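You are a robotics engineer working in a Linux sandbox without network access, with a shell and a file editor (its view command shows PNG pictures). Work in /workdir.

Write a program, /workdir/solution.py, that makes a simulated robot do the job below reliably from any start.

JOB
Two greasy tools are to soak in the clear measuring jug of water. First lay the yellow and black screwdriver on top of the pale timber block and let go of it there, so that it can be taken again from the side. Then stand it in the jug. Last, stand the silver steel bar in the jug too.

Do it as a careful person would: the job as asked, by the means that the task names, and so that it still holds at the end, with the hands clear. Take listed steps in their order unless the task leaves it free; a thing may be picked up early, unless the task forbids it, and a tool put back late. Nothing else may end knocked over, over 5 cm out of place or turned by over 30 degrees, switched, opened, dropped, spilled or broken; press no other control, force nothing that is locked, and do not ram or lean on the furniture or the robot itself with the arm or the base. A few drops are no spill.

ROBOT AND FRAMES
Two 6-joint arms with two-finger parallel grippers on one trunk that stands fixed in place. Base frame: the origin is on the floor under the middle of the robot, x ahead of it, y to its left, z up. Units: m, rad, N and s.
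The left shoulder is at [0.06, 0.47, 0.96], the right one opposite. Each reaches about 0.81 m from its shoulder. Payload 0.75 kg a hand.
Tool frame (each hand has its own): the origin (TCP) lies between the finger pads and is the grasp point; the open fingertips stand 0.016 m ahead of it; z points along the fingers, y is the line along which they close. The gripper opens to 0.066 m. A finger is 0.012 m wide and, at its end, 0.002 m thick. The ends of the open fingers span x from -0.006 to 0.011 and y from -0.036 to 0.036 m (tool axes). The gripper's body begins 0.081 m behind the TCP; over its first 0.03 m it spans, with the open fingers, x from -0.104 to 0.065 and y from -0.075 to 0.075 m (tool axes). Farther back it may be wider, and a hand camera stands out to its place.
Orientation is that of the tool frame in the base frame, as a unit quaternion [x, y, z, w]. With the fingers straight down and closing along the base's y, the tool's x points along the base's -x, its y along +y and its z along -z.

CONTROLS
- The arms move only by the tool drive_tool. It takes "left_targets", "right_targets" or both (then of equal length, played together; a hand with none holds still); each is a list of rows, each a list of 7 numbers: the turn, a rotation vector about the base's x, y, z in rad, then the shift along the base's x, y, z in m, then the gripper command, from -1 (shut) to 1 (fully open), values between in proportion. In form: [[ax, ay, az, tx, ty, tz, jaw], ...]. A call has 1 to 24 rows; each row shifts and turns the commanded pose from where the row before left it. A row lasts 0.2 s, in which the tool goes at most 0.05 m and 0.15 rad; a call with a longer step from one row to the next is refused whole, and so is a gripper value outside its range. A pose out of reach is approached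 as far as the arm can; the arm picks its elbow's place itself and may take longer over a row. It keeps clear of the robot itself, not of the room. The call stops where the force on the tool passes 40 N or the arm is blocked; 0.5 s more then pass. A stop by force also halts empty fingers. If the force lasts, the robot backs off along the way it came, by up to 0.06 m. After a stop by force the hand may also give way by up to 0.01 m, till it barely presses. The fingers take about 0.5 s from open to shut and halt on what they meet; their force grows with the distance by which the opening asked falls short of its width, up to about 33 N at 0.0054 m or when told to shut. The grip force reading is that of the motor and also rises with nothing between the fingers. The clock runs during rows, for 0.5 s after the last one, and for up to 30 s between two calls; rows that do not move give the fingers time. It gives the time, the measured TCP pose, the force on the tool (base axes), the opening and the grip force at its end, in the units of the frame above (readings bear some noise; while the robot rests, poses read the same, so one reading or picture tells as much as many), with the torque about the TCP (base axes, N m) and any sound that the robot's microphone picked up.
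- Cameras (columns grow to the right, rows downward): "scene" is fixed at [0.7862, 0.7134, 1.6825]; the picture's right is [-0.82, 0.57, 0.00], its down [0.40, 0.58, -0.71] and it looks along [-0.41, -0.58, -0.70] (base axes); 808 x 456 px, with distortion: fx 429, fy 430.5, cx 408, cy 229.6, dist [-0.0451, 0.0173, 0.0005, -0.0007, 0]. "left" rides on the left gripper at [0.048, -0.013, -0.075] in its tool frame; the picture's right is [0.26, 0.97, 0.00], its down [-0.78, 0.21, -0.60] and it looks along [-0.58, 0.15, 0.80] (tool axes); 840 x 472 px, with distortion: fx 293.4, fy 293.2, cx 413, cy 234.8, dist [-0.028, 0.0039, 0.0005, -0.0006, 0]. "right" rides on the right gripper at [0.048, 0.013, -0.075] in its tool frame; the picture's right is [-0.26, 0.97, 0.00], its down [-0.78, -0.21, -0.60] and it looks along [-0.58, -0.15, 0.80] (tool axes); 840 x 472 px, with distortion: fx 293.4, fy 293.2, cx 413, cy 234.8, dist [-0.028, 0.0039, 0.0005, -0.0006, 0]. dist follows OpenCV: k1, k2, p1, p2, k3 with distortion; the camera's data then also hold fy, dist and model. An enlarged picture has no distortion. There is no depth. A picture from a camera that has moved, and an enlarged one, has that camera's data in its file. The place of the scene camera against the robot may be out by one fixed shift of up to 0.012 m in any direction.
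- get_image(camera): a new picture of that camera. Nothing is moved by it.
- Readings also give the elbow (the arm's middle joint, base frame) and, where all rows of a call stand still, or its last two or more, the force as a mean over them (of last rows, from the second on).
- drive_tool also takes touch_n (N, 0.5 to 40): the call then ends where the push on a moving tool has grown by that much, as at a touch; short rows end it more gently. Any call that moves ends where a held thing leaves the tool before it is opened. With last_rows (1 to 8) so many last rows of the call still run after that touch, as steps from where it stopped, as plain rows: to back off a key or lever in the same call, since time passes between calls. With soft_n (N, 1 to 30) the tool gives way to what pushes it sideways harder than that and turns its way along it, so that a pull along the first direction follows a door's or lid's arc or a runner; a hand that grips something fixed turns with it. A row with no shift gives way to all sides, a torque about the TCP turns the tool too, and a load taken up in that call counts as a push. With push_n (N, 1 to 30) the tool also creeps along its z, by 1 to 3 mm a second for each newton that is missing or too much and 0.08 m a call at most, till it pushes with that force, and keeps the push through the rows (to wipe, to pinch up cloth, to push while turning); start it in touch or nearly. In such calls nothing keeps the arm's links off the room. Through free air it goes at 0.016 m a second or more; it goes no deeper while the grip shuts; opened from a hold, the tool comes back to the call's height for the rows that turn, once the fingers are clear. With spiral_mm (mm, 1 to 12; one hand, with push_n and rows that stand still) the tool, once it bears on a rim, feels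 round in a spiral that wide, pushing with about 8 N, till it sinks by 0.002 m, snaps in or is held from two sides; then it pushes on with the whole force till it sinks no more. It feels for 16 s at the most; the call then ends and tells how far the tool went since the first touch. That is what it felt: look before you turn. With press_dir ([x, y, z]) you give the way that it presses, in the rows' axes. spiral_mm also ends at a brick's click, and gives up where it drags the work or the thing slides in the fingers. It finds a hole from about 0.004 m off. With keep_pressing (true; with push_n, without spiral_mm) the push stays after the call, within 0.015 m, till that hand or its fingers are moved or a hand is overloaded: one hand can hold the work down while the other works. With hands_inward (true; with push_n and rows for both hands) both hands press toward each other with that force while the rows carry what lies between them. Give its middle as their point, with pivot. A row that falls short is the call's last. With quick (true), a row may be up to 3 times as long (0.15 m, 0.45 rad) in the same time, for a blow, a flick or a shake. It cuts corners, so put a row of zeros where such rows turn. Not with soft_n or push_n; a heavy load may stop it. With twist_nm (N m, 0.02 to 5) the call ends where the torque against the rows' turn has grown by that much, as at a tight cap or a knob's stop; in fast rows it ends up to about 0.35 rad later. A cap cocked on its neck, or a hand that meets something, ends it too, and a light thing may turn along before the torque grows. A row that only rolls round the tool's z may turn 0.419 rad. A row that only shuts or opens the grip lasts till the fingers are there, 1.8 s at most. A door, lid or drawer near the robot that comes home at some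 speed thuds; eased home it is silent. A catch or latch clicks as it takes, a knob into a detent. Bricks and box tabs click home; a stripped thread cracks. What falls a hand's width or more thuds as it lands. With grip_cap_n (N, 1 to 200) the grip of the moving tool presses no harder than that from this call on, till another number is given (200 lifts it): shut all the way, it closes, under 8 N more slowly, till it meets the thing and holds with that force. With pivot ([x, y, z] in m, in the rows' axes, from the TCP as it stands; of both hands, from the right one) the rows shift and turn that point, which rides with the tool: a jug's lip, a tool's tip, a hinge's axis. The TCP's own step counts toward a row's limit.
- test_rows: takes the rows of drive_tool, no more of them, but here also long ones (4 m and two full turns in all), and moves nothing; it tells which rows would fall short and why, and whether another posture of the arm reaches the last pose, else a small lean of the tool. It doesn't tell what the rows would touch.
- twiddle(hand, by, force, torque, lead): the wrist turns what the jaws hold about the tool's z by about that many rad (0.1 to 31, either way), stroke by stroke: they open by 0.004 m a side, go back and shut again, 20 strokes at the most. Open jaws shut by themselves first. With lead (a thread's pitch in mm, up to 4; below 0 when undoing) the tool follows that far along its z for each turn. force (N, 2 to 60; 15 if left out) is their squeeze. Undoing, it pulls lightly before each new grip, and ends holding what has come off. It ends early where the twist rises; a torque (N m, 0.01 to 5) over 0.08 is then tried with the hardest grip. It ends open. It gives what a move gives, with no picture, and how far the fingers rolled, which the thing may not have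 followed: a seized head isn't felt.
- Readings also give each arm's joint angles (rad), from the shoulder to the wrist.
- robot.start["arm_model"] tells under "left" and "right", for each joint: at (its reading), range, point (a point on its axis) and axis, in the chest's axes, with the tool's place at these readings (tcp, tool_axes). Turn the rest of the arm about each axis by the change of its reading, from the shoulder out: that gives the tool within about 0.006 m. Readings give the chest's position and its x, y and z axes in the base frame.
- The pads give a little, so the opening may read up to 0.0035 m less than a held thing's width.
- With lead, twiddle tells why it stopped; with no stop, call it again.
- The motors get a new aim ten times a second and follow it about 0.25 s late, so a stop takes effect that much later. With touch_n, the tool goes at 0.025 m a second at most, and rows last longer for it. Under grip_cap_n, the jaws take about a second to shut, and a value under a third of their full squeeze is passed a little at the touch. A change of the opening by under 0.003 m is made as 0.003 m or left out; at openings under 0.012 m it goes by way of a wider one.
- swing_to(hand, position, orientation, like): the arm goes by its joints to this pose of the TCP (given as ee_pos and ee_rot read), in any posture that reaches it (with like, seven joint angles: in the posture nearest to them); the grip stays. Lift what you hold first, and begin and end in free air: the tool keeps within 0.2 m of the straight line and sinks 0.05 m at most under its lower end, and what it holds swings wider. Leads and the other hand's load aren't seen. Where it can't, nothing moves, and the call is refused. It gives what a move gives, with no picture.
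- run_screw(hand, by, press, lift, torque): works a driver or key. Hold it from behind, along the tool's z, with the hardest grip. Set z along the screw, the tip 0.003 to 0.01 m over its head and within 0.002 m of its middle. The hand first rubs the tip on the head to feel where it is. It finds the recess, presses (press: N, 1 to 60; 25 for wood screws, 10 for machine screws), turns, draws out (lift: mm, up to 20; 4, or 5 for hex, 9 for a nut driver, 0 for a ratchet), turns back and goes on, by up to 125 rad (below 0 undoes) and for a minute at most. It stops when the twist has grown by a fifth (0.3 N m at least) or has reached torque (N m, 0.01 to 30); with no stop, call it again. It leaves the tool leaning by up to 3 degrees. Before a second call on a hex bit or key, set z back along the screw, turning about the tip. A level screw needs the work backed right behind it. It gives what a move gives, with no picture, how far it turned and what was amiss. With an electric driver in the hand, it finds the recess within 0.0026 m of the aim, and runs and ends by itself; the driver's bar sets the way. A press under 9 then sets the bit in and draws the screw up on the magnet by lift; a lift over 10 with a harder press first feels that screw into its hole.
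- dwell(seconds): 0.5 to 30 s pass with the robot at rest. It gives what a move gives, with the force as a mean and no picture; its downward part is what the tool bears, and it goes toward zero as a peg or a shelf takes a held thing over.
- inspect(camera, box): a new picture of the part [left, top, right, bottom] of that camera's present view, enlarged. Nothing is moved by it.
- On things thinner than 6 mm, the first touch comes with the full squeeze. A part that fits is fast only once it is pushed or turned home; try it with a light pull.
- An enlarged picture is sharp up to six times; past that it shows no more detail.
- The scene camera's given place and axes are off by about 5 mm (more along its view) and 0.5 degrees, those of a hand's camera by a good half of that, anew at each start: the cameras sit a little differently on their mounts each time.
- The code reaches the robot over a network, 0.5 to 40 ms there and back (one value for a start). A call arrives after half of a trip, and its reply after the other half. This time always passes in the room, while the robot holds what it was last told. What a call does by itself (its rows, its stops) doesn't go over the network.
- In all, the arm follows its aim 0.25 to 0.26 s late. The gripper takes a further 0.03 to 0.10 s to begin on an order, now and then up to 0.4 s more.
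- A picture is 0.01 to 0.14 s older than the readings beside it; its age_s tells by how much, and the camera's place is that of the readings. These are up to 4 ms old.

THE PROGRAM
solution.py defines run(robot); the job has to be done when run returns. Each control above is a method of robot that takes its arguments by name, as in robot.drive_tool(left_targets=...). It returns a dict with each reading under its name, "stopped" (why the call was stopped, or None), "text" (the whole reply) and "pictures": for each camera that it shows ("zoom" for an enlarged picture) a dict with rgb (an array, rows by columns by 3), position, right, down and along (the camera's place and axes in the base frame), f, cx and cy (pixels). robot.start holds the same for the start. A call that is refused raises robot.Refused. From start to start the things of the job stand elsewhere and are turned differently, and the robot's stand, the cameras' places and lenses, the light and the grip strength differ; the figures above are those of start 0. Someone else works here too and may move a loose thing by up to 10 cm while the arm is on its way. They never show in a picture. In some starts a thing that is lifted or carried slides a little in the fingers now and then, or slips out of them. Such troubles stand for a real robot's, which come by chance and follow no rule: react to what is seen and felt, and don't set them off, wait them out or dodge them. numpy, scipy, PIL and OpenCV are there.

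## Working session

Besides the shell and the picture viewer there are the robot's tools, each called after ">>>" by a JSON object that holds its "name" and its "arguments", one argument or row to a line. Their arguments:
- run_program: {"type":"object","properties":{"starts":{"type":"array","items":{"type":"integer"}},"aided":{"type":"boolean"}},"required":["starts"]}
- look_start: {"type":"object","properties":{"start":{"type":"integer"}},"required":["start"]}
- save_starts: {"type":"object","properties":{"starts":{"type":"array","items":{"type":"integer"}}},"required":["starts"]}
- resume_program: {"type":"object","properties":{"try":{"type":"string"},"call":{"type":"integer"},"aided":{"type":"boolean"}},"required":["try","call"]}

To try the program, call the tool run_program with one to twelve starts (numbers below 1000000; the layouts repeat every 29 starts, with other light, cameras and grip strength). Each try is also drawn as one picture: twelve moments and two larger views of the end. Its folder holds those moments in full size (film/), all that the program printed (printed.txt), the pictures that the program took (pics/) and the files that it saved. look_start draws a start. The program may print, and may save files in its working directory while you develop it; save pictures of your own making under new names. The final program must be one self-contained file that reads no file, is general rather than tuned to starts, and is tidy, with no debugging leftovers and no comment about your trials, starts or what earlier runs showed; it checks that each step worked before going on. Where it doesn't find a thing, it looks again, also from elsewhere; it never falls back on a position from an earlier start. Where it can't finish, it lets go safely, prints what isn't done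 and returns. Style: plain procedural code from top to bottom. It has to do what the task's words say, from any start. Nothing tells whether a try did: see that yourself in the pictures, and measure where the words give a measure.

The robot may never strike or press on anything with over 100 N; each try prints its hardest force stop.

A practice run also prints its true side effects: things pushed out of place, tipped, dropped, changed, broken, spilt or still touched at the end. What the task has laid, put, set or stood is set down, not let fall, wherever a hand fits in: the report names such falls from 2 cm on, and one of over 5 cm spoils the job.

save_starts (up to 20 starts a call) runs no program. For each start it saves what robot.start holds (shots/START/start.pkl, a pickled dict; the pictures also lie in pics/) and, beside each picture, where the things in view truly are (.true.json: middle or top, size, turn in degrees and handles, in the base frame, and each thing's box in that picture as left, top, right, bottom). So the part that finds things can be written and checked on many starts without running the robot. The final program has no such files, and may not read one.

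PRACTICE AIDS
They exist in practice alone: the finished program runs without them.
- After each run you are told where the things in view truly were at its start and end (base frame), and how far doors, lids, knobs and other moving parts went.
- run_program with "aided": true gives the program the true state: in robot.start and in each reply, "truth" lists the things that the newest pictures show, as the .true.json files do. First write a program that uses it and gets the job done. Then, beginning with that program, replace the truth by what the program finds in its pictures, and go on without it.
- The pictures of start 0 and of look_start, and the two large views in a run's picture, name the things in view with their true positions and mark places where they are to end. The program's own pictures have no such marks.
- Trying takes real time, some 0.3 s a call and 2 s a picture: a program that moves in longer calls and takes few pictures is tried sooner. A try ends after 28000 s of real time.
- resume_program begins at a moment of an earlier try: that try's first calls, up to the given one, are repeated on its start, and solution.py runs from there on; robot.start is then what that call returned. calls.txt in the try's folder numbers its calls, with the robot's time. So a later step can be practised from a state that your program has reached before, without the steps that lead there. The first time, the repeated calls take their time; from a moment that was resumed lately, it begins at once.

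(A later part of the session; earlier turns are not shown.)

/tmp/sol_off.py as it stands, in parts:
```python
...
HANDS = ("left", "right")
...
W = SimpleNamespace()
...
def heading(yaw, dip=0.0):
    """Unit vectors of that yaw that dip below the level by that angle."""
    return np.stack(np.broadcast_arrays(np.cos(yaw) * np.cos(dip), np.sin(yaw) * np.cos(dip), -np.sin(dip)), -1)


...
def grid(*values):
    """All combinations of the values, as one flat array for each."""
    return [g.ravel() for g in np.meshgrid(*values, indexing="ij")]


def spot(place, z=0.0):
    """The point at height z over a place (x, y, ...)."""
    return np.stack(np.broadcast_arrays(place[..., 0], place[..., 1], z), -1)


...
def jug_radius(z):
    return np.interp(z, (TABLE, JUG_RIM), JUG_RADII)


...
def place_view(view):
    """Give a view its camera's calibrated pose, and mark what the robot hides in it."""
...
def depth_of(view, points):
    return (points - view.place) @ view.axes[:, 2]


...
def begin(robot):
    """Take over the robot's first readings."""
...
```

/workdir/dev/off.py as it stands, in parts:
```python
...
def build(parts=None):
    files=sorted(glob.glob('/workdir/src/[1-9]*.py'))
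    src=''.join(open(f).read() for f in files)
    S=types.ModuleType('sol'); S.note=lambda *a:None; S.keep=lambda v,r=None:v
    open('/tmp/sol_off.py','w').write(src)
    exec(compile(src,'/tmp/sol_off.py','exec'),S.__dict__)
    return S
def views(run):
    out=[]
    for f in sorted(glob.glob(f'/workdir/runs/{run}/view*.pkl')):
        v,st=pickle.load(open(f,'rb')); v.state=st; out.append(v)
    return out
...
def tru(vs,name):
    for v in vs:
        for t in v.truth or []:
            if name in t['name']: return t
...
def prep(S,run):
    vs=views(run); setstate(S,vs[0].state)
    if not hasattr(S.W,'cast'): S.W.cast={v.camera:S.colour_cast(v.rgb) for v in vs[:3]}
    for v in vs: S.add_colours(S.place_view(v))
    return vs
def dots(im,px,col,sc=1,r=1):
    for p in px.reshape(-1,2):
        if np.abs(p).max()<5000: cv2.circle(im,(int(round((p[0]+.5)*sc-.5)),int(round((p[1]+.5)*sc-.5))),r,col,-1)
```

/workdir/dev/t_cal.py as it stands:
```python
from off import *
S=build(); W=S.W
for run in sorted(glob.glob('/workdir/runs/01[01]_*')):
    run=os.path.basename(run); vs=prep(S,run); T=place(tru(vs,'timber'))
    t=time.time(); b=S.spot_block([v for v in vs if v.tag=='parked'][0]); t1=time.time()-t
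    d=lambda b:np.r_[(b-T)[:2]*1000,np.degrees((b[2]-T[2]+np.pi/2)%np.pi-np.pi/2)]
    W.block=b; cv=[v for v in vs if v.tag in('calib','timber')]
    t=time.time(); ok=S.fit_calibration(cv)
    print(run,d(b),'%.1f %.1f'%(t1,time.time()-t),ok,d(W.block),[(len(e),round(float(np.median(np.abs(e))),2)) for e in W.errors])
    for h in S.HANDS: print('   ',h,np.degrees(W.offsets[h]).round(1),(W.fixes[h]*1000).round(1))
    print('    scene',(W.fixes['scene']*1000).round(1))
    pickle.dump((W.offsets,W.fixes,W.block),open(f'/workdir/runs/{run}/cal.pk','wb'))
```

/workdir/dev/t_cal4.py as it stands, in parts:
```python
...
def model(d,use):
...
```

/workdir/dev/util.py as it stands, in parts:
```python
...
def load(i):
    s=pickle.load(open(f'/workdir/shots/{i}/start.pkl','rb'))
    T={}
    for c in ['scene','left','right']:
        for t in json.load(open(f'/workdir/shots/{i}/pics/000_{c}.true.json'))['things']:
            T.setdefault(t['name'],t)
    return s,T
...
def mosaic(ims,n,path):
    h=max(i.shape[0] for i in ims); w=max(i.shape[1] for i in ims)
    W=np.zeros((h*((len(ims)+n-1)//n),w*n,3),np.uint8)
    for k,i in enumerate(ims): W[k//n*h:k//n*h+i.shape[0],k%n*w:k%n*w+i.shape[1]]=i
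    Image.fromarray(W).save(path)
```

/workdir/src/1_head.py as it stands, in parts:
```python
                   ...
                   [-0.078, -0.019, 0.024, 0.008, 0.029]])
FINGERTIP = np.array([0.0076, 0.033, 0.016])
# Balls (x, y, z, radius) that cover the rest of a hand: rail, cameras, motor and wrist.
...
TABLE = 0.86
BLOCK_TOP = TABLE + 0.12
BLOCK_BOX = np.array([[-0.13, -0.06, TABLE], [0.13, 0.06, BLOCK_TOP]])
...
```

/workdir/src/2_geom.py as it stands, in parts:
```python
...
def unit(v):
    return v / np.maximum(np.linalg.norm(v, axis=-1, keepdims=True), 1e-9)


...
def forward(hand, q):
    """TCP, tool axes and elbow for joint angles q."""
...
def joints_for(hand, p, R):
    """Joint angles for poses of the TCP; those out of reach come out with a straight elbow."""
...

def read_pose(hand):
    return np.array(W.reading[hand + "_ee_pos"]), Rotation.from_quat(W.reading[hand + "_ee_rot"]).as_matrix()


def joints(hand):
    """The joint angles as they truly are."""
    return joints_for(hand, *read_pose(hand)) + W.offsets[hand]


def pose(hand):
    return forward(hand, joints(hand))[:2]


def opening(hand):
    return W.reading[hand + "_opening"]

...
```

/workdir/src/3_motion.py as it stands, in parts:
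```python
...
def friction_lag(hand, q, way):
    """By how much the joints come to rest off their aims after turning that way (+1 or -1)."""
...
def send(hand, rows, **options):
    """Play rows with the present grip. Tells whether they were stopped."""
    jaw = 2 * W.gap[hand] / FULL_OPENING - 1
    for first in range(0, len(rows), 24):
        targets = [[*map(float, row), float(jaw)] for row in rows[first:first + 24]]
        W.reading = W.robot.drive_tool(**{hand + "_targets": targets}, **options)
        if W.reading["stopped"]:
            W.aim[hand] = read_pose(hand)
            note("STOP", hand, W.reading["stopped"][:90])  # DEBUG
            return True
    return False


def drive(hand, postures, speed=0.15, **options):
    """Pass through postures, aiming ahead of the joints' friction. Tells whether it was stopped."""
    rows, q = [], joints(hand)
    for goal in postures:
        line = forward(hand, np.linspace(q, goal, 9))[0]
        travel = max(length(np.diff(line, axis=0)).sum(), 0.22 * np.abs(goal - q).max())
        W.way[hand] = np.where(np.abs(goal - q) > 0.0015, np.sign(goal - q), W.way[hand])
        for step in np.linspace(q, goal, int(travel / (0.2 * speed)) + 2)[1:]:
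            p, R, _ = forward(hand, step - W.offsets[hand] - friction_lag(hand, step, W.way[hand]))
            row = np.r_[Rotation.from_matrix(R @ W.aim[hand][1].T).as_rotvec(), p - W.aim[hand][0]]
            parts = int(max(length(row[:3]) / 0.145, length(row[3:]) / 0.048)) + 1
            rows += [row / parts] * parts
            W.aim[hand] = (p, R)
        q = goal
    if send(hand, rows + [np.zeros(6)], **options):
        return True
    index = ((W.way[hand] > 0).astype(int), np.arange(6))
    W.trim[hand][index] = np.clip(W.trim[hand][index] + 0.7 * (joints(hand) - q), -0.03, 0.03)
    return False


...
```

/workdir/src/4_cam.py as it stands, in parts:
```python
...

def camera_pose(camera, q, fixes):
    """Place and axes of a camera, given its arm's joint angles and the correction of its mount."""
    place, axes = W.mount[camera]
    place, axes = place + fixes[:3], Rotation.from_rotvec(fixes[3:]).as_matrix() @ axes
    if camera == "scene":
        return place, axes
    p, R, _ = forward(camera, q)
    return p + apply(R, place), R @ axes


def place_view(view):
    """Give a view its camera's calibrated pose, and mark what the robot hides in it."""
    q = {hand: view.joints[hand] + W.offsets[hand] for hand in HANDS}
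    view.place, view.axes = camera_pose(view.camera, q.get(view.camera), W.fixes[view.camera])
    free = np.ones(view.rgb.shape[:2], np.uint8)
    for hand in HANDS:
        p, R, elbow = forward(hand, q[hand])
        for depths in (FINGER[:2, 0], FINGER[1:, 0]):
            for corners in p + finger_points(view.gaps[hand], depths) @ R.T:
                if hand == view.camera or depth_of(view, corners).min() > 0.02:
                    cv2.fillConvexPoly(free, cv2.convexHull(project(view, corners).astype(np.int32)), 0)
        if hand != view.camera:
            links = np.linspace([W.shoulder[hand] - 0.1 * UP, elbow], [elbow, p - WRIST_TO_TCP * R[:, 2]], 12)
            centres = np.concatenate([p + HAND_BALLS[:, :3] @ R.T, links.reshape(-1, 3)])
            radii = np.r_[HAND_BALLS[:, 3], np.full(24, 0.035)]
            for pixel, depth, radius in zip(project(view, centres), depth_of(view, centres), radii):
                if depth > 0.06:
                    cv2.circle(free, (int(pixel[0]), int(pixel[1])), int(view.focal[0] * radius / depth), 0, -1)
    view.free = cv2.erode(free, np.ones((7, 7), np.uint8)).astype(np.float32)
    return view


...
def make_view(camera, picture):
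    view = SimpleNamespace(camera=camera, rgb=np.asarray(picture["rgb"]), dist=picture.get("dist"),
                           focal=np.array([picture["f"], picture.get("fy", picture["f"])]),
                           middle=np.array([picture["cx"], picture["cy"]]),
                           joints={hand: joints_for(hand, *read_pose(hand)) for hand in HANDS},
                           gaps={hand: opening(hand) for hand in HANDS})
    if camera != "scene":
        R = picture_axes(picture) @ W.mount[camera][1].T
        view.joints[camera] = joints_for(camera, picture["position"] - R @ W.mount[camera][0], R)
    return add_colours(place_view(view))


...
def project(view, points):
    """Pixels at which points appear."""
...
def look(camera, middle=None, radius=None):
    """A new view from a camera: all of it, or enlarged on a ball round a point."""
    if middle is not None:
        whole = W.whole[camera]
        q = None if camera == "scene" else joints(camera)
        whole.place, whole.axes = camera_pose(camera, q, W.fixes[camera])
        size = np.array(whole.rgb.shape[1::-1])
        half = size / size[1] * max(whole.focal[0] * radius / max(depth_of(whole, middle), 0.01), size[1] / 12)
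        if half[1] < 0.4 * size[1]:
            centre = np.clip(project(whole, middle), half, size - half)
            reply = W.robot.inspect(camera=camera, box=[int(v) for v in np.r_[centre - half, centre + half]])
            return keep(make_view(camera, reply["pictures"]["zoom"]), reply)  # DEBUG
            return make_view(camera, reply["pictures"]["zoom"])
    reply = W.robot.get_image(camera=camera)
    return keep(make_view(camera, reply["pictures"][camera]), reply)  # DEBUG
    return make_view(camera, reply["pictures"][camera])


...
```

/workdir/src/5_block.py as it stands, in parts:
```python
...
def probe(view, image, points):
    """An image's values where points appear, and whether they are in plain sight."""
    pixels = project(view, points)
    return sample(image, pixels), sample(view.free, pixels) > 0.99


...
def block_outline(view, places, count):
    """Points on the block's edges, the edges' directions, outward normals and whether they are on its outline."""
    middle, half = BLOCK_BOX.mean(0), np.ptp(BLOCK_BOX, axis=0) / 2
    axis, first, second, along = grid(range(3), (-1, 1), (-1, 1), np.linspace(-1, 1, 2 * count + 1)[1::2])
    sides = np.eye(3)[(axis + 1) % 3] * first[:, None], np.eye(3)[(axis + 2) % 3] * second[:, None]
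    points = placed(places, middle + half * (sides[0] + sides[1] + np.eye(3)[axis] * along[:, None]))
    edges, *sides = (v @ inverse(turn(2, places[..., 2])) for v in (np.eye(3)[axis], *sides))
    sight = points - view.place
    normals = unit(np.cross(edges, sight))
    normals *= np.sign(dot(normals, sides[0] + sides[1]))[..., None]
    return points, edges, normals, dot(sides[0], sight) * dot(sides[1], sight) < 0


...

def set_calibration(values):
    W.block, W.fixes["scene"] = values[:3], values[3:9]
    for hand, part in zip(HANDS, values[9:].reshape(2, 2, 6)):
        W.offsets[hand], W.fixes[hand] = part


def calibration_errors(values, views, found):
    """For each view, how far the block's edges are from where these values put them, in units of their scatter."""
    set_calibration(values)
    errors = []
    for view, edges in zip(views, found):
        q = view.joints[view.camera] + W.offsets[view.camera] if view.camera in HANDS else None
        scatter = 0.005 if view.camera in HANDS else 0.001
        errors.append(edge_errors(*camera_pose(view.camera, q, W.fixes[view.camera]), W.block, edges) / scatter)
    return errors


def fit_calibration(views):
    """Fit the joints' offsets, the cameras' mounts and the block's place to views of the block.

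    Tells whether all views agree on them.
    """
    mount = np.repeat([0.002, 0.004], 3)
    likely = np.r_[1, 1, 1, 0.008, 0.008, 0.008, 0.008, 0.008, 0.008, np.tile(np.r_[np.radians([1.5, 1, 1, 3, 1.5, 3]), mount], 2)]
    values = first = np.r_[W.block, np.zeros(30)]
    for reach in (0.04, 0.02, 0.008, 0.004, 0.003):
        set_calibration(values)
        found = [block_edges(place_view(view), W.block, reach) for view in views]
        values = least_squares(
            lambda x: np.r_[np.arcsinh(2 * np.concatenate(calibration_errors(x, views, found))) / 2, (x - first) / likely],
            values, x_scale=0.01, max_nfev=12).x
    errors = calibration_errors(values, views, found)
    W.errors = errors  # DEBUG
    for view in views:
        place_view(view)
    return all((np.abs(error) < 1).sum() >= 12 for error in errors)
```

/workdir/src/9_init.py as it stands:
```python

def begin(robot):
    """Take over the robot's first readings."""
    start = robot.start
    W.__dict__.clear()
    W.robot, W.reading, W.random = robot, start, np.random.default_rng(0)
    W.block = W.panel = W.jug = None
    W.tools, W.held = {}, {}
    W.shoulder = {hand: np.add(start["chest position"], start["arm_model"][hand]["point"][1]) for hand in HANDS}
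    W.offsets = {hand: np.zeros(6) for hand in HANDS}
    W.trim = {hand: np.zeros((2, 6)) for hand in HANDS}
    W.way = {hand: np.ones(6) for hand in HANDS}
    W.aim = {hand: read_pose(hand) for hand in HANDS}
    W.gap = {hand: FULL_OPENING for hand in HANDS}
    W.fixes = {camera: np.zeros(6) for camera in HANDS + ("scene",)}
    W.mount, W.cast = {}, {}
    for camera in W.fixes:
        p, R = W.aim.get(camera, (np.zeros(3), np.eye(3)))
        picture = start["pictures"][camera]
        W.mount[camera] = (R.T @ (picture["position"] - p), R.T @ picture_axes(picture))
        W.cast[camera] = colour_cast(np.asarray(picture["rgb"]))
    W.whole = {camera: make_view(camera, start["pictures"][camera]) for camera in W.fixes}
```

```bash
cd /workdir && python3 - <<'E'
import re
s=open('src/2_geom.py').read()
s=s.replace('''def read_pose(hand):
    return np.array(W.reading[hand + "_ee_pos"]), Rotation.from_quat(W.reading[hand + "_ee_rot"]).as_matrix()


def joints(hand):
    """The joint angles as they truly are."""
    return joints_for(hand, *read_pose(hand)) + W.offsets[hand]
''','''def read_pose(hand):
    return np.array(W.reading[hand + "_ee_pos"]), Rotation.from_quat(W.reading[hand + "_ee_rot"]).as_matrix()


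def read_joints(hand, p=None, R=None):
    """The joint angles as the motors read them, at present or for a pose that was read."""
    if p is None:
        p, R = read_pose(hand)
    return joints_for(hand, p - W.stated_shoulder[hand] + W.shoulder[hand], R)


def joints(hand):
    """The joint angles as they truly are."""
    return read_joints(hand) + W.offsets[hand]
''')
open('src/2_geom.py','w').write(s)
s=open('src/3_motion.py').read()
s=s.replace("W.aim[hand] = read_pose(hand)","W.aim[hand] = read_joints(hand)")
s=s.replace('''            p, R, _ = forward(hand, step - W.offsets[hand] - friction_lag(hand, step, W.way[hand]))
            row = np.r_[Rotation.from_matrix(R @ W.aim[hand][1].T).as_rotvec(), p - W.aim[hand][0]]
''','''            aim = step - W.offsets[hand] - friction_lag(hand, step, W.way[hand])
            p, R, _ = forward(hand, np.array([W.aim[hand], aim]))
            row = np.r_[Rotation.from_matrix(R[1] @ R[0].T).as_rotvec(), p[1] - p[0]]
''').replace("            W.aim[hand] = (p, R)\n","            W.aim[hand] = aim\n")
open('src/3_motion.py','w').write(s)
s=open('src/4_cam.py').read()
s=s.replace("joints={hand: joints_for(hand, *read_pose(hand)) for hand in HANDS}","joints={hand: read_joints(hand) for hand in HANDS}")
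s=s.replace("view.joints[camera] = joints_for(camera,","view.joints[camera] = read_joints(camera,")
open('src/4_cam.py','w').write(s)
s=open('src/9_init.py').read()
s=s.replace("    W.offsets =","    W.stated_shoulder = dict(W.shoulder)\n    W.offsets =")
s=s.replace("W.aim = {hand: read_pose(hand)","W.aim = {hand: read_joints(hand)")
s=s.replace("p, R = W.aim.get(camera, (np.zeros(3), np.eye(3)))","p, R = read_pose(camera) if camera in HANDS else (np.zeros(3), np.eye(3))")
open('src/9_init.py','w').write(s)
s=open('src/5_block.py').read()
s=s.replace('''    for hand, part in zip(HANDS, values[9:].reshape(2, 2, 6)):
        W.offsets[hand], W.fixes[hand] = part
''','''    for hand, part in zip(HANDS, values[9:].reshape(2, 15)):
        W.offsets[hand], W.fixes[hand], W.shoulder[hand] = part[:6], part[6:12], W.stated_shoulder[hand] + part[12:]
''')
s=s.replace('''    mount = np.repeat([0.002, 0.004], 3)
    likely = np.r_[1, 1, 1, 0.008, 0.008, 0.008, 0.008, 0.008, 0.008, np.tile(np.r_[np.radians([1.5, 1, 1, 3, 1.5, 3]), mount], 2)]
    values = first = np.r_[W.block, np.zeros(30)]
''','''    for_arm = np.r_[0.02, 0.008, 0.008, 0.05, 0.03, 0.04, np.repeat([0.003, 0.004, 0.005], 3)]
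    likely = np.r_[np.ones(3), np.full(6, 0.007), for_arm, for_arm]
    values = first = np.r_[W.block, np.zeros(36)]
''')
open('src/5_block.py','w').write(s)
s=open('dev/off.py').read()
s=s.replace("    if not hasattr(S.W,'cast')","    if not hasattr(S.W,'stated_shoulder'): S.W.stated_shoulder=dict(S.W.shoulder)\n    if not hasattr(S.W,'cast')")
open('dev/off.py','w').write(s)
s=open('dev/t_cal.py').read()
s=s.replace("    for h in S.HANDS: print('   ',h,np.degrees(W.offsets[h]).round(1),(W.fixes[h]*1000).round(1))","""    for h in S.HANDS:
        hv=[v for v in cv if v.camera==h]; g=cv2.GaussianBlur(np.max([v.rgb.max(2) for v in hv],0),(0,0),.7); v=hv[0]; p,R,_=S.forward(h,v.joints[h]+W.offsets[h]); o=[]
        for sg in(-1,1):
            px=S.project(v,p+R@[.0076,sg*.033,.016]); b=S.project(v,p+R@[.010,sg*.040,.0]); dd=S.unit(px-b)
            u,w_=np.round(px).astype(int); w=g[w_-25:w_+26,u-25:u+26]
            t,m=cv2.threshold(w,0,1,cv2.THRESH_BINARY_INV+cv2.THRESH_OTSU)
            n,l,st,_=cv2.connectedComponentsWithStats(m); k=1+st[1:,4].argmax(); yy,xx=np.nonzero(l==k); e=xx*dd[0]+yy*dd[1]; j=e>e.max()-.7
            o+=list(np.array([xx[j].mean()+u-25,yy[j].mean()+w_-25])-px)
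            im=cv2.cvtColor(cv2.resize(w,None,fx=3,fy=3),cv2.COLOR_GRAY2RGB); dots(im,px-[u-25,w_-25],(255,0,0),3,2); dots(im,np.array([xx[j].mean(),yy[j].mean()]),(0,255,0),3,2); ims.append(im)
        print('   ',h,np.degrees(W.offsets[h]).round(1),(W.fixes[h]*1000).round(1),((W.shoulder[h]-W.stated_shoulder[h])*1000).round(1),'tips px',np.round(o,1))""")
s=s.replace("W.fixes,W.block)","W.fixes,W.block,W.shoulder)").replace("W=S.W\n","W=S.W; ims=[]\n")+"mosaic(ims,8,'/workdir/pics/a.png')\n"
open('dev/t_cal.py','w').write(s)
E
cd dev; rm -f ../pics/a.png; python3 t_cal.py
```

```text
010_start0 [ 8.049 -1.528  0.738] 0.3 2.8 True [-0.261 -4.354  0.339] [(77, 0.2), (63, 0.1), (46, 0.1), (57, 0.16), (45, 0.14), (76, 0.11), (67, 0.09), (58, 0.12), (70, 0.14)]
    left [ 0.6 -0.4 -0.1 -3.9  0.7 -2.2] [-0.1 -0.3  1.7  2.2 -1.1 -0.4] [3.9 2.8 3.4] tips px [ 4.5 -4.1  0.7 -4.5]
    right [ 0.4  0.   0.1 -1.7  0.2 -0.9] [ 2.1 -0.  -2.1 -0.6  0.9 -0.1] [-1.6 -2.6  2.4] tips px [ 1.5  1.2 -1.7  0.5]
    scene [-4.5 -0.4  4.9  1.5  2.5  0. ]
010_start1 [-3.451 -8.189  0.223] 0.2 2.8 True [-6.187  1.07   0.293] [(55, 0.16), (53, 0.17), (53, 0.16), (56, 0.22), (46, 0.21), (75, 0.1), (61, 0.17), (59, 0.2), (68, 0.15)]
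    left [-1.2  0.1  0.2  3.5  1.6 -1.2] [-0.7  1.7 -0.7 -0.1 -1.9 -0.3] [ 0.7 -2.2 -0.5] tips px [-2.3  0.6  0.6  6.7]
    right [ 0.8 -0.2  0.2 -1.3  0.9 -2. ] [-0.9  0.5 -2.1 -1.7  2.2 -0.4] [1.  0.3 2.3] tips px [ 0.8 -3.1 -0.3 -4.7]
    scene [-3.4  3.7  0.2  3.1  0.  -1.3]
010_start10 [-10.974   6.184   0.104] 0.2 2.7 True [ 2.322 -6.034 -0.167] [(71, 0.13), (53, 0.11), (60, 0.12), (49, 0.17), (71, 0.12), (78, 0.13), (48, 0.1), (61, 0.09), (64, 0.13)]
    left [ 0.  -0.1  0.1 -3.9 -3.5 -1.6] [ 1.8 -2.2 -4.   2.7  1.2 -0.1] [-3.6  3.3  2.5] tips px [-2.6  0.5 -0.6  2.3]
    right [ 0.7 -0.1  0.6 -3.6 -0.5 -4.2] [ 2.   1.4 -3.2 -0.5  1.7 -0.8] [ 1.  -0.3  1. ] tips px [ 1.3  0.5  2.9 -1.3]
    scene [ 5.2 -5.7  1.8 -4.  -1.5 -7.7]
010_start13 [ 8.824  5.971 -0.473] 0.2 3.4 True [-10.047   3.631   0.467] [(75, 0.1), (81, 0.15), (70, 0.12), (56, 0.12), (37, 0.16), (73, 0.16), (66, 0.09), (65, 0.11), (63, 0.1)]
    left [-1.3 -0.   0.5  4.2  2.7  3.1] [ 0.5  1.1 -2.  -2.1  0.9  0.4] [-0.3  0.5  1.1] tips px [-1.2  2.4 -1.9  5.8]
    right [-0.1 -0.1  0.2  1.8  2.   0.6] [ 1.4  0.1 -3.1  0.9 -2.   0.1] [ 0.4 -0.7  1.3] tips px [2.3 1.8 5.1 0.6]
    scene [-0.2  0.2  9.6 -1.6  6.6  2.1]
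010_start2 [3.011 6.202 0.288] 0.2 2.9 True [-2.91   0.325  0.49 ] [(81, 0.15), (61, 0.08), (57, 0.11), (62, 0.16), (75, 0.21), (48, 0.11), (45, 0.14), (49, 0.13), (47, 0.15)]
    left [ 0.6  0.1  0.2 -1.8 -0.1 -1. ] [ 0.6 -0.7 -4.8  1.2 -0.1 -0.1] [-2.2  1.7  1.5] tips px [-5.3 -2.9 -1.8  0.8]
    right [-1.  -0.1  0.1  2.6  1.2 -0.1] [ 2.4 -1.6  0.3  0.4  3.   0.2] [ 0.9  0.2 -0.3] tips px [-3.2 -2.1  0.8 -5. ]
    scene [ 2.5 -3.7  5.5 -3.5  3.8  1.1]
010_start3 [-0.216 -4.711 -1.743] 0.3 3.0 True [ 3.374 -2.049 -0.12 ] [(62, 0.16), (51, 0.2), (62, 0.31), (67, 0.19), (61, 0.12), (81, 0.1), (64, 0.12), (54, 0.24), (73, 0.15)]
    left [-1.   0.1  0.3  2.1 -2.6  0.4] [ 6.4 -3.4 -4.9  3.2  5.   0.2] [-3.4  0.6  3.2] tips px [ 3.3 -1.2 -1.   2.1]
    right [ 0.8 -0.2 -0.1 -2.6 -0.9  0.7] [-0.7 -0.9  0.9 -0.6  0.4  0.2] [-0.1  1.2 -0.2] tips px [ 1.7 -1.8  2.5 -3.1]
    scene [ 6.8 -3.5 11.8 -0.3  1.2 -2.3]
010_start6 [ -8.192 -14.773  -1.068] 0.2 2.7 True [-2.065 -3.207 -0.231] [(65, 0.17), (73, 0.11), (51, 0.08), (47, 0.1), (65, 0.11), (58, 0.12), (63, 0.12), (59, 0.17), (49, 0.17)]
    left [-0.5 -0.1  0.1  0.5 -0.1  0.3] [-2.7 -1.6 -0.4  0.3 -2.1  0.3] [ 1.6 -2.2  0. ] tips px [-1.4 -1.  -0.8  7.2]
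    right [-0.9 -0.1  0.2  2.2  0.8 -0.8] [-1.  -1.  -2.2  0.2 -0.4 -0.1] [ 0.3 -2.6  0.8] tips px [-0.6  2.8 -0.9 -2.4]
    scene [-3.8  9.4 12.1  6.1 -4.6  3.3]
010_start7 [ -0.835 -10.099  -0.592] 0.3 3.7 True [-3.149 -2.213 -0.401] [(66, 0.11), (59, 0.14), (51, 0.07), (40, 0.16), (72, 0.19), (49, 0.14), (53, 0.1), (53, 0.16), (47, 0.12)]
    left [-0.9 -0.1  0.2  1.5 -0.5  0. ] [ 1.6 -3.6 -4.2  1.7  0.4  0.3] [-2.3 -1.1  2.5] tips px [-1.4 -4.8 -2.   0.3]
    right [-0.7  0.1 -0.4  1.6  1.7 -1.2] [-6.8  0.4  4.7 -0.4 -1.6 -0.4] [ 0.9  0.4 -1.7] tips px [ 0.7 11.   3.5 -2.3]
    scene [ 2.9  1.4  4.   3.7  0.9 -1.5]
```

View /workdir/pics/a.png

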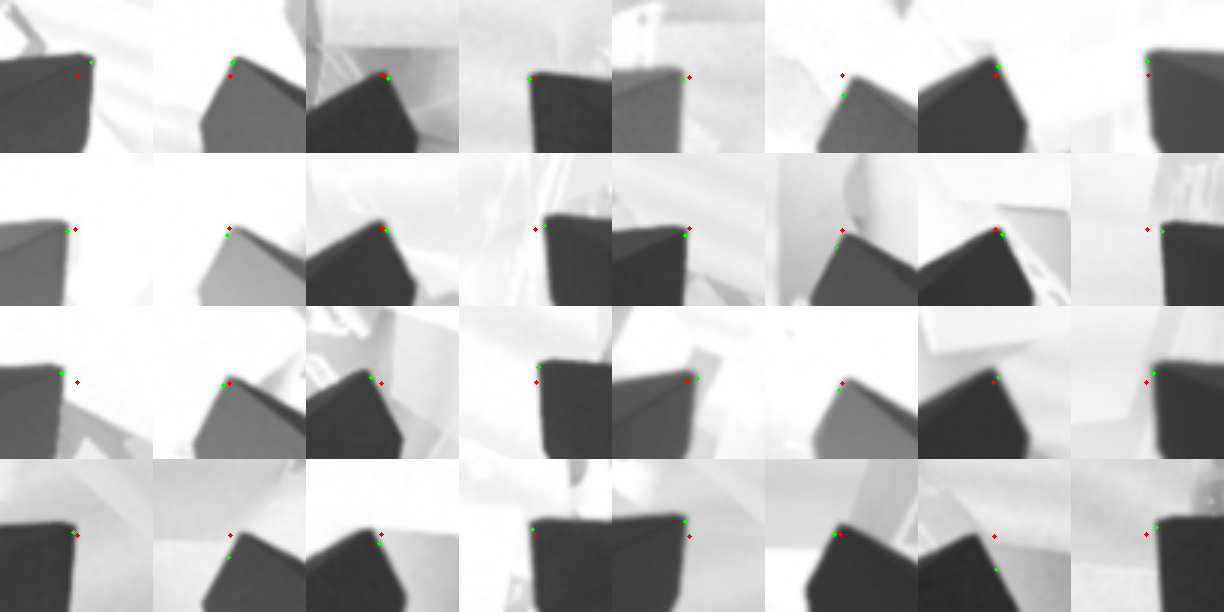

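```bash
cd /workdir/dev && cat > t_cal5.py <<'E'
from t_cal4 import *
for d in D:
    m=model(d,['bias','sh']); print(d[0],d[1],np.degrees(m[1]['off']).round(1),'sh',(m[1]['sh']*1000).round(1),'mt',(m[1]['mt']*1000).round(1),(m[1]['bias']*1000).round(2))
E
python3 t_cal5.py
```

```text
010_start0 left [ 0.9 -0.  -0.2 -3.8  0.7 -1.3] sh [1.9 5.9 5.3] mt [-1.3 -1.5  1.5] [-0.03]
010_start0 right [ 0.2 -0.  -0.4 -1.8  0.5 -0.9] sh [-4.   5.3 -5.2] mt [ 1.3 -0.2 -6.2] [-0.25]
010_start1 left [-1.1  0.   0.3  3.5  1.5 -0.9] sh [ 6.9 -3.3 -0.2] mt [-0.9  2.9  2.4] [-0.64]
010_start1 right [ 0.5 -0.3  0.3 -1.4  1.  -2.1] sh [4.2 2.7 0.9] mt [-1.4  0.1 -3.1] [-0.21]
010_start10 left [ 0.6 -0.8  0.7 -3.8 -3.9 -1. ] sh [-12.    7.4   1.4] mt [ 1.5 -2.2 -0.1] [-0.47]
010_start10 right [ 1.1 -0.6  0.8 -3.7 -0.4 -4. ] sh [ 2.7  5.2 -1.6] mt [ 1.3  1.2 -3.3] [-0.12]
010_start13 left [-1.4 -0.1  0.7  4.   2.4  3.4] sh [11.1 -1.3  2.5] mt [0.3 1.7 1.4] [-0.43]
010_start13 right [-0.6  0.1  0.1  1.8  2.1  0.6] sh [ 6.1 -1.4  1.5] mt [ 2.9  0.8 -3. ] [-0.22]
010_start2 left [ 0.5  0.   0.4 -1.8 -0.2 -0.6] sh [2.1 2.3 3. ] mt [-0.   1.7 -3.3] [-0.34]
010_start2 right [-0.9  0.2 -0.   2.6  1.1  0.4] sh [ 4.3 -1.3  0.9] mt [ 0.8 -0.5  1.5] [-0.55]
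010_start3 left [-1.1  0.2  0.3  2.3 -2.5  0.2] sh [-5.8  2.3  2.9] mt [ 6.6 -3.5 -5.7] [-0.12]
010_start3 right [ 0.5 -0.5 -0.  -2.5 -1.1  0. ] sh [-6.8  4.  -1.8] mt [-2.3 -1.8  0.2] [0.16]
010_start6 left [-0.  -0.2  0.2  0.5 -0.1  0.5] sh [ 0.2 -1.3  0. ] mt [-2.6 -1.7  1.4] [-0.36]
010_start6 right [-0.6  0.1  0.1  2.3  0.7 -0.8] sh [ 5.3 -1.8  2.2] mt [-1.2 -0.5 -2.1] [-0.01]
010_start7 left [-0.5 -0.  -0.2  1.3 -0.3 -0.1] sh [-1.3  0.1 -0.8] mt [ 1.  -2.9 -5. ] [-0.18]
010_start7 right [-0.4  0.3 -0.5  1.6  1.7 -1.2] sh [5.9 0.1 0.7] mt [-9.1  1.4  6.5] [-0.1]
```

```bash
cd /workdir && python3 - <<'E'
s=open('src/5_block.py').read()
s=s.replace('''def set_calibration(values):''','''def fingertip_rays(views):
    """The rays along which a hand's camera sees the near corners of its open fingertips."""
    view = views[0]
    brightest = cv2.GaussianBlur(np.max([v.rgb.max(-1) for v in views], 0), (0, 0), 0.7)
    p, R, _ = forward(view.camera, view.joints[view.camera] + W.offsets[view.camera])
    x, y = grid(np.linspace(-0.012, 0.012, 97), np.linspace(-0.01, 0.01, 81))
    rays = []
    for corner in FINGERTIPS:
        points = p + (corner + np.c_[x, y * np.sign(corner[1]), 0 * x]) @ R.T
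        patch = probe(view, brightest, points)[0].reshape(97, 81)
        dark = cv2.threshold(patch, 0, 1, cv2.THRESH_BINARY_INV + cv2.THRESH_OTSU)[1]
        _, labels, sizes, _ = cv2.connectedComponentsWithStats(dark)
        outward = np.where(labels.ravel() == 1 + sizes[1:, 4].argmax(), x - 0.6 * y, -1)
        rays.append(unit(points[outward > outward.max() - 0.0003].mean(0) - view.place) @ view.axes)
    return np.array(rays)


def fingertip_errors(hand, rays):
    place, axes = corrected_mount(hand)
    return (unit(FINGERTIPS - place) @ axes - rays).ravel() / 0.003


def set_calibration(values):''')
s=s.replace('''        q = view.joints[view.camera] + W.offsets[view.camera] if view.camera in HANDS else None
''','').replace("camera_pose(view.camera, q, W.fixes[view.camera])","camera_pose(view.camera, view.joints)")
s=s.replace("def calibration_errors(values, views, found):","def calibration_errors(values, views, found, tips):")
s=s.replace("""    return errors


def fit_cal""","""    return errors + [fingertip_errors(hand, rays) for hand, rays in tips.items()]


def fit_cal""")
s=s.replace("calibration_errors(x, views, found)","calibration_errors(x, views, found, tips)").replace("errors = calibration_errors(values, views, found)\n","errors = calibration_errors(values, views, found, tips)\n")
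s=s.replace("        values = least_squares(\n            lambda x: np.r_[np.arcsinh","        tips = {hand: fingertip_rays([v for v in views if v.camera == hand]) for hand in HANDS if reach < 0.01}\n        values = least_squares(\n            lambda x: np.r_[np.arcsinh")
s=s.replace("for error in errors)","for error in errors[:len(views)])")
open('src/5_block.py','w').write(s)
s=open('src/4_cam.py').read()
a=s.index("def camera_pose"); b=s.index("def place_view")
s=s[:a]+'''def corrected_mount(camera):
    """Place and axes of a camera: in the base frame for the scene's, in the tool frame for a hand's."""
    place, axes = W.mount[camera]
    return place + W.fixes[camera][:3], Rotation.from_rotvec(W.fixes[camera][3:]).as_matrix() @ axes


def camera_pose(camera, readings):
    """Place and axes of a camera at these readings of the arms' joints."""
    place, axes = corrected_mount(camera)
    if camera == "scene":
        return place, axes
    p, R, _ = forward(camera, readings[camera] + W.offsets[camera])
    return p + R @ place, R @ axes


'''+s[b:]
s=s.replace('''    q = {hand: view.joints[hand] + W.offsets[hand] for hand in HANDS}
    view.place, view.axes = camera_pose(view.camera, q.get(view.camera), W.fixes[view.camera])
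''','''    view.place, view.axes = camera_pose(view.camera, view.joints)
''').replace("forward(hand, q[hand])","forward(hand, view.joints[hand] + W.offsets[hand])")
s=s.replace('''        q = None if camera == "scene" else joints(camera)
        whole.place, whole.axes = camera_pose(camera, q, W.fixes[camera])
''','''        whole.place, whole.axes = camera_pose(camera, {hand: read_joints(hand) for hand in HANDS})
''')
open('src/4_cam.py','w').write(s)
s=open('src/1_head.py').read()
s=s.replace("FINGERTIP = np.array([0.0076, 0.033, 0.016])","FINGERTIPS = np.array([[0.0076, -0.033, 0.016], [0.0076, 0.033, 0.016]])")
open('src/1_head.py','w').write(s)
E
cat > dev/t_tip.py <<'E'
from off import *
from types import SimpleNamespace as NS
S=build(); W=S.W; O={h:[] for h in S.HANDS}
for i in range(40):
    s,T=load(i); S.begin(NS(start=s))
    for h in S.HANDS:
        r=S.fingertip_rays([W.whole[h]])@W.mount[h][1].T; p=W.mount[h][0]
        P=p+r*((.016-p[2])/r[:,2])[:,None]; o=np.r_[P[0,:2],P[1,:2],P[1,1]-P[0,1],P[1,0]-P[0,0]]*1000
        if abs(o[5])<1.5 and abs(o[4]-66)<7: O[h].append(o)
for h in O: print(h,len(O[h]),np.mean(O[h],0),np.median(O[h],0),np.std(O[h],0))
E
cd dev; python3 t_tip.py; python3 - <<'E'
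s=open('t_cal.py').read()
a=s.index("        hv=["); b=s.index("        print('   ',h,")
s=s[:a]+s[b:]
s=s.replace(",'tips px',np.round(o,1)","").replace("mosaic(ims,8,'/workdir/pics/a.png')\n","").replace("[(len(e),round(float(np.median(np.abs(e))),2)) for e in W.errors]","np.round([np.median(np.abs(e)) for e in W.errors],2)")
open('t_cal.py','w').write(s)
E
python3 t_cal.py | grep -v scene
```

```text
left 33 [  8.563 -33.385   8.477  33.149  66.534  -0.086] [  8.522 -33.58    8.227  33.242  67.08   -0.041] [2.054 2.375 2.05  1.873 2.14  0.258]
right 15 [  7.678 -32.913   7.925  33.981  66.894   0.247] [  8.22  -32.103   7.765  33.849  66.841   0.321] [1.625 2.356 1.647 2.044 1.594 0.552]
010_start0 [ 8.049 -1.528  0.738] 0.3 3.8 True [-0.411 -4.007  0.333] [0.21 0.13 0.13 0.2  0.14 0.11 0.1  0.1  0.13 0.3  0.07]
    left [ 0.6 -0.3 -0.3 -3.9  0.9 -2.2] [-1.8 -1.2 -0.1  0.7  4.  -0.4] [4.1 2.5 2.1]
    right [ 0.4  0.   0.1 -1.6  0.2 -0.8] [ 1.9 -0.  -2.4 -0.7  1.5 -0.6] [-1.7 -2.4  1.9]
010_start1 [-3.451 -8.189  0.223] 0.3 3.9 True [-6.396  1.34   0.246] [0.16 0.2  0.19 0.25 0.17 0.09 0.16 0.2  0.17 0.93 0.93]
    left [-1.2  0.1  0.3  3.4  1.5 -1.1] [-1.2  2.3  0.7  1.2 -1.3 -1. ] [ 0.6 -1.4  1.3]
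    right [ 0.8 -0.2  0.2 -1.2  0.8 -2. ] [-2.2  0.2 -2.2 -2.7  5.2 -0.6] [ 1.3 -0.6  2. ]
010_start10 [-10.974   6.184   0.104] 0.2 3.8 True [ 1.755 -6.288 -0.154] [0.13 0.13 0.1  0.22 0.12 0.13 0.09 0.11 0.14 0.45 0.52]
    left [-0.1 -0.2  0.2 -3.9 -3.6 -1.7] [ 0.8 -2.1 -3.2  3.   3.  -0.4] [-3.6  4.3  3.1]
    right [ 0.7 -0.   0.5 -3.6 -0.5 -4.2] [ 0.9  1.2 -3.5 -1.6  4.4 -0.6] [ 1.1 -1.3  0.7]
010_start13 [ 8.824  5.971 -0.473] 0.2 3.8 True [-9.269  3.434  0.522] [0.11 0.14 0.12 0.18 0.15 0.19 0.1  0.13 0.1  0.2  0.22]
    left [-1.2 -0.1  0.6  4.2  2.5  3.2] [ 0.2  1.2 -0.5 -2.3  1.1  0.1] [-0.4  0.8  2.5]
    right [-0.2 -0.1  0.3  1.8  1.9  0.4] [ 1.  -0.9 -2.5 -1.2 -1.4  0.7] [ 0.1 -0.9  2. ]
010_start2 [3.011 6.202 0.288] 0.1 4.3 True [-1.796  0.644  0.451] [0.15 0.1  0.12 0.17 0.21 0.12 0.11 0.11 0.15 0.71 0.77]
    left [ 0.8 -0.   0.3 -1.7 -0.1 -0.7] [-0.6  0.3 -4.1  2.7  2.4 -0.6] [-2.6  1.4  1.9]
    right [-1.1 -0.   0.   2.6  1.2 -0.2] [ 0.7 -2.3 -0.3 -1.1  7.5  0.4] [ 1.   0.5 -0.1]
010_start3 [-0.216 -4.711 -1.743] 0.3 4.6 True [ 2.984 -1.939 -0.062] [0.19 0.19 0.33 0.18 0.14 0.14 0.12 0.31 0.16 0.22 0.48]
    left [-1.1  0.1  0.3  2.2 -2.6  0.2] [ 5.8 -4.1 -5.5  2.1  6.5 -0.6] [-2.9  0.9  2.9]
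    right [ 0.8 -0.2 -0.3 -2.5 -0.9  0.6] [-2.6 -1.7  0.5 -2.1  5.   0.2] [-0.6  0.7 -1.4]
010_start6 [ -8.192 -14.773  -1.068] 0.2 4.2 True [-1.834 -3.012 -0.262] [0.16 0.11 0.1  0.1  0.1  0.14 0.15 0.16 0.16 0.95 0.53]
    left [-0.5 -0.2  0.3  0.5 -0.2  0.4] [-3.4 -1.4  0.4  0.7 -0.6 -0.3] [ 1.4 -1.8  0.8]
    right [-0.9 -0.1  0.2  2.2  0.7 -0.7] [-2.4 -0.6 -1.5  1.2  2.6  0.3] [ 0.5 -3.   1.3]
010_start7 [ -0.835 -10.099  -0.592] 0.4 4.3 True [-1.78  -1.829 -0.434] [0.11 0.17 0.08 0.15 0.23 0.1  0.13 0.14 0.12 0.25 1.11]
    left [-0.8 -0.1  0.2  1.5 -0.5  0.1] [ 0.1 -2.9 -4.1  3.1  4.   0.3] [-2.2 -1.   2.8]
    right [-0.8  0.1 -0.1  1.6  1.5 -1.4] [-8.2 -0.3  6.7 -1.9  1.1  0. ] [0.4 0.  0.5]
```

```bash
cd /workdir && sed -i 's/FINGERTIPS = .*/FINGERTIPS = np.array([[0.0084, -0.0333, 0.016], [0.0084, 0.0333, 0.016]])/' src/1_head.py && sed -i 's|np.ptp(BLOCK_BOX, axis=0) / 2$|np.ptp(BLOCK_BOX, axis=0) / 2 - BLOCK_BEVEL|' src/5_block.py && sed -i 's/^BLOCK_TOP = TABLE + 0.12/BLOCK_TOP, BLOCK_BEVEL = TABLE + 0.12, 0.00025/' src/1_head.py && cd dev && python3 t_cal.py | grep -v -e scene -e start | cut -c1-120; cat >> off.py <<'E'
def calibrated(S,run):
    vs=prep(S,run); W=S.W
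    W.offsets,W.fixes,W.block,W.shoulder=pickle.load(open(f'/workdir/runs/{run}/cal.pk','rb'))
    for v in vs: S.place_view(v)
    shift=np.r_[(W.block-place(tru(vs,'timber')))[:2],0]
    return vs,shift
def crop(S,v,middle,radius,size=400):
    c=S.project(v,middle); r=v.focal[0]*radius/S.depth_of(v,middle); k=size/(2*r)
    im=cv2.warpAffine(v.rgb,np.array([[k,0,size/2-k*c[0]],[0,k,size/2-k*c[1]]]),(size,size),flags=cv2.INTER_CUBIC)
    return im,lambda P:(S.project(v,P)-c)*k+size/2
RUNS=[os.path.basename(r) for r in sorted(glob.glob('/workdir/runs/01[01]_*'))]
E
rm -f ../pics/a.png; python3 - <<'E'
from off import *
S=build(); W=S.W; ims=[]
for run in RUNS:
    vs,sh=calibrated(S,run); t=tru(vs,'jug'); J=place(t)+sh; J[:2]-=.021*S.heading(J[2])[:2]
    v=[v for v in vs if v.tag=='jug'][0]
    im,pr=crop(S,v,S.spot(J,.93),.12,450)
    a=np.linspace(0,6.28,16)
    for z in(S.JUG_FLOOR,S.JUG_WATER,S.JUG_RIM): dots(im,pr(S.spot(J,z)+S.jug_radius(z)*S.heading(a)),(255,0,0))
    ims.append(im)
mosaic(ims,4,'/workdir/pics/a.png'); print(t)
E
```

```text
    left [ 0.7 -0.3 -0.3 -3.9  0.9 -2.1] [-1.1 -0.6  0.6  1.7  2.  -0.4] [3.8 1.9 1.2]
    right [ 0.4  0.  -0.  -1.7  0.4 -0.8] [ 2.9 -0.1 -2.4 -0.6 -1.5 -0.3] [-1.2 -1.   1. ]
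    left [-1.2  0.   0.3  3.4  1.5 -1.1] [-1.1  1.8  1.4 -0.1 -2.4 -0.9] [ 0.9 -2.3  0.6]
    right [ 0.8 -0.2 -0.  -1.3  1.1 -2. ] [-2.1  0.3 -3.4 -2.4  4.9 -0.4] [ 1.5  0.1 -0.5]
    left [ 0.1 -0.2  0.2 -3.9 -3.6 -1.6] [ 1.6 -1.6 -2.6  3.5  1.   0.2] [-3.4  2.4  2.6]
    right [ 0.5 -0.1  0.5 -3.6 -0.5 -4.3] [ 1.8  0.5 -2.8 -2.4  1.9 -1. ] [ 0.4 -0.4  0.2]
    left [-1.2 -0.   0.5  4.2  2.7  3.1] [ 1.4  1.  -0.9 -2.8 -2.4  0.3] [ 0.2 -0.4  0.7]
    right [-0.3 -0.1  0.3  1.8  2.   0.3] [ 2.  -1.3 -2.1 -1.4 -4.1  0.1] [0.1 0.2 1.8]
    left [ 0.8 -0.   0.3 -1.8 -0.1 -0.7] [-0.1  0.8 -3.6  4.3  0.7 -1. ] [-2.1  1.3  1.3]
    right [-1.1 -0.   0.1  2.6  1.1 -0.1] [ 0.6 -1.8  1.   0.3  7.  -0. ] [0.9 0.1 0.3]
    left [-1.   0.1  0.2  2.2 -2.5  0.3] [ 6.4 -3.7 -5.   2.8  4.6 -0.7] [-2.7 -0.2  2.2]
    right [ 0.8 -0.2 -0.3 -2.6 -0.8  0.6] [-1.6 -1.9  0.8 -2.5  2.3  0.1] [-0.4  1.4 -2.1]
    left [-0.5 -0.2  0.2  0.5 -0.2  0.4] [-3.2 -1.6  1.   0.  -1.7 -0.6] [ 1.1 -1.8  0.3]
    right [-0.8 -0.1  0.1  2.1  0.9 -0.7] [-1.6 -0.5 -1.9  1.3  0.5  1.1] [ 0.5 -2.6 -0.4]
    left [-0.8 -0.   0.1  1.4 -0.4  0.1] [ 1.  -3.  -4.3  3.4  1.7 -0.5] [-1.8 -1.1  1.4]
    right [-0.8  0.1 -0.2  1.6  1.5 -1.4] [-8.   0.2  7.4 -0.5  0.2  0.4] [ 0.8 -0.  -0.1]
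{'name': 'measuring jug', 'centre': [0.407, -0.137, 0.932], 'size': [0.173, 0.12, 0.145], 'yaw': -59.0, 'tilt': 0, 'foot_top_z': [0.86, 1.005], 'handles': [[0.448, -0.206, 0.94]]}
```

View /workdir/pics/a.png

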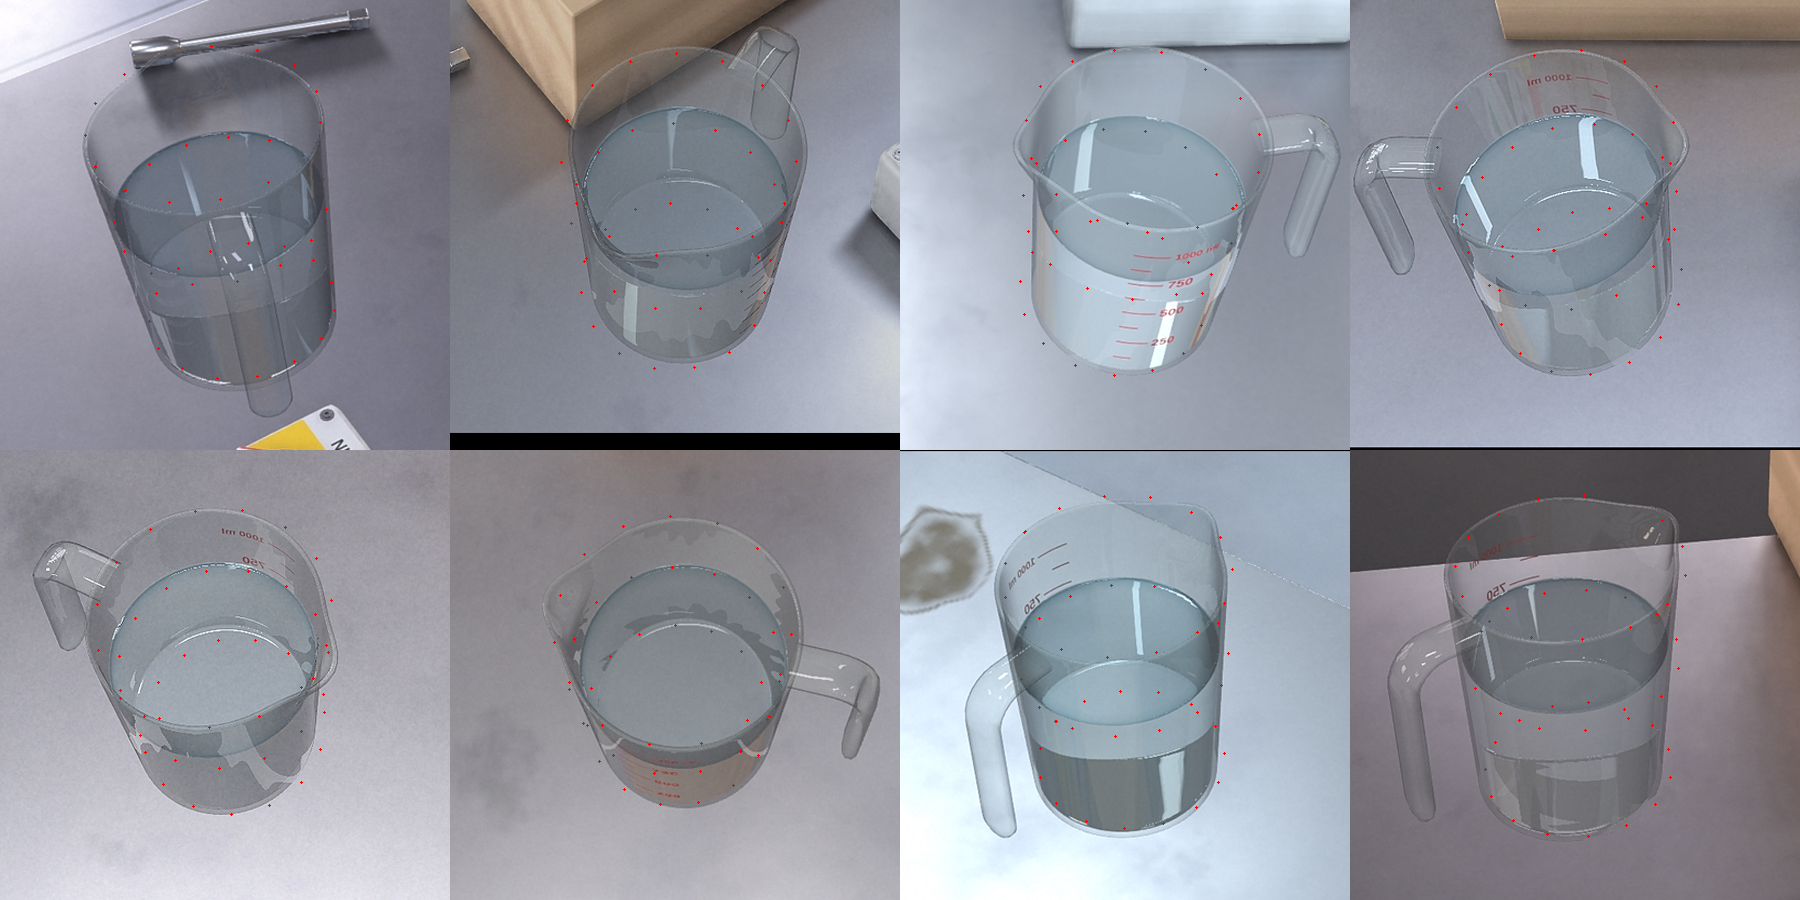

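```bash
cd /workdir/dev; rm -f ../pics/a.png; python3 - <<'E'
from off import *
S=build(); W=S.W; ims=[]
for run in RUNS:
    vs,sh=calibrated(S,run); t=tru(vs,'jug'); J=place(t)+sh; J[:2]-=.0175*S.heading(J[2])[:2]
    for v in [[v for v in vs if v.tag=='jug'][k] for k in (1,3,4)]:
        im,pr=crop(S,v,S.spot(J,.93),.12,280)
        a=np.linspace(0,6.28,12)
        for z in(S.JUG_RIM,): dots(im,pr(S.spot(J,z)+S.jug_radius(z)*S.heading(a)),(255,0,0))
        ims.append(im)
mosaic(ims,6,'/workdir/pics/a.png')
E
```

```text
(no output)
```

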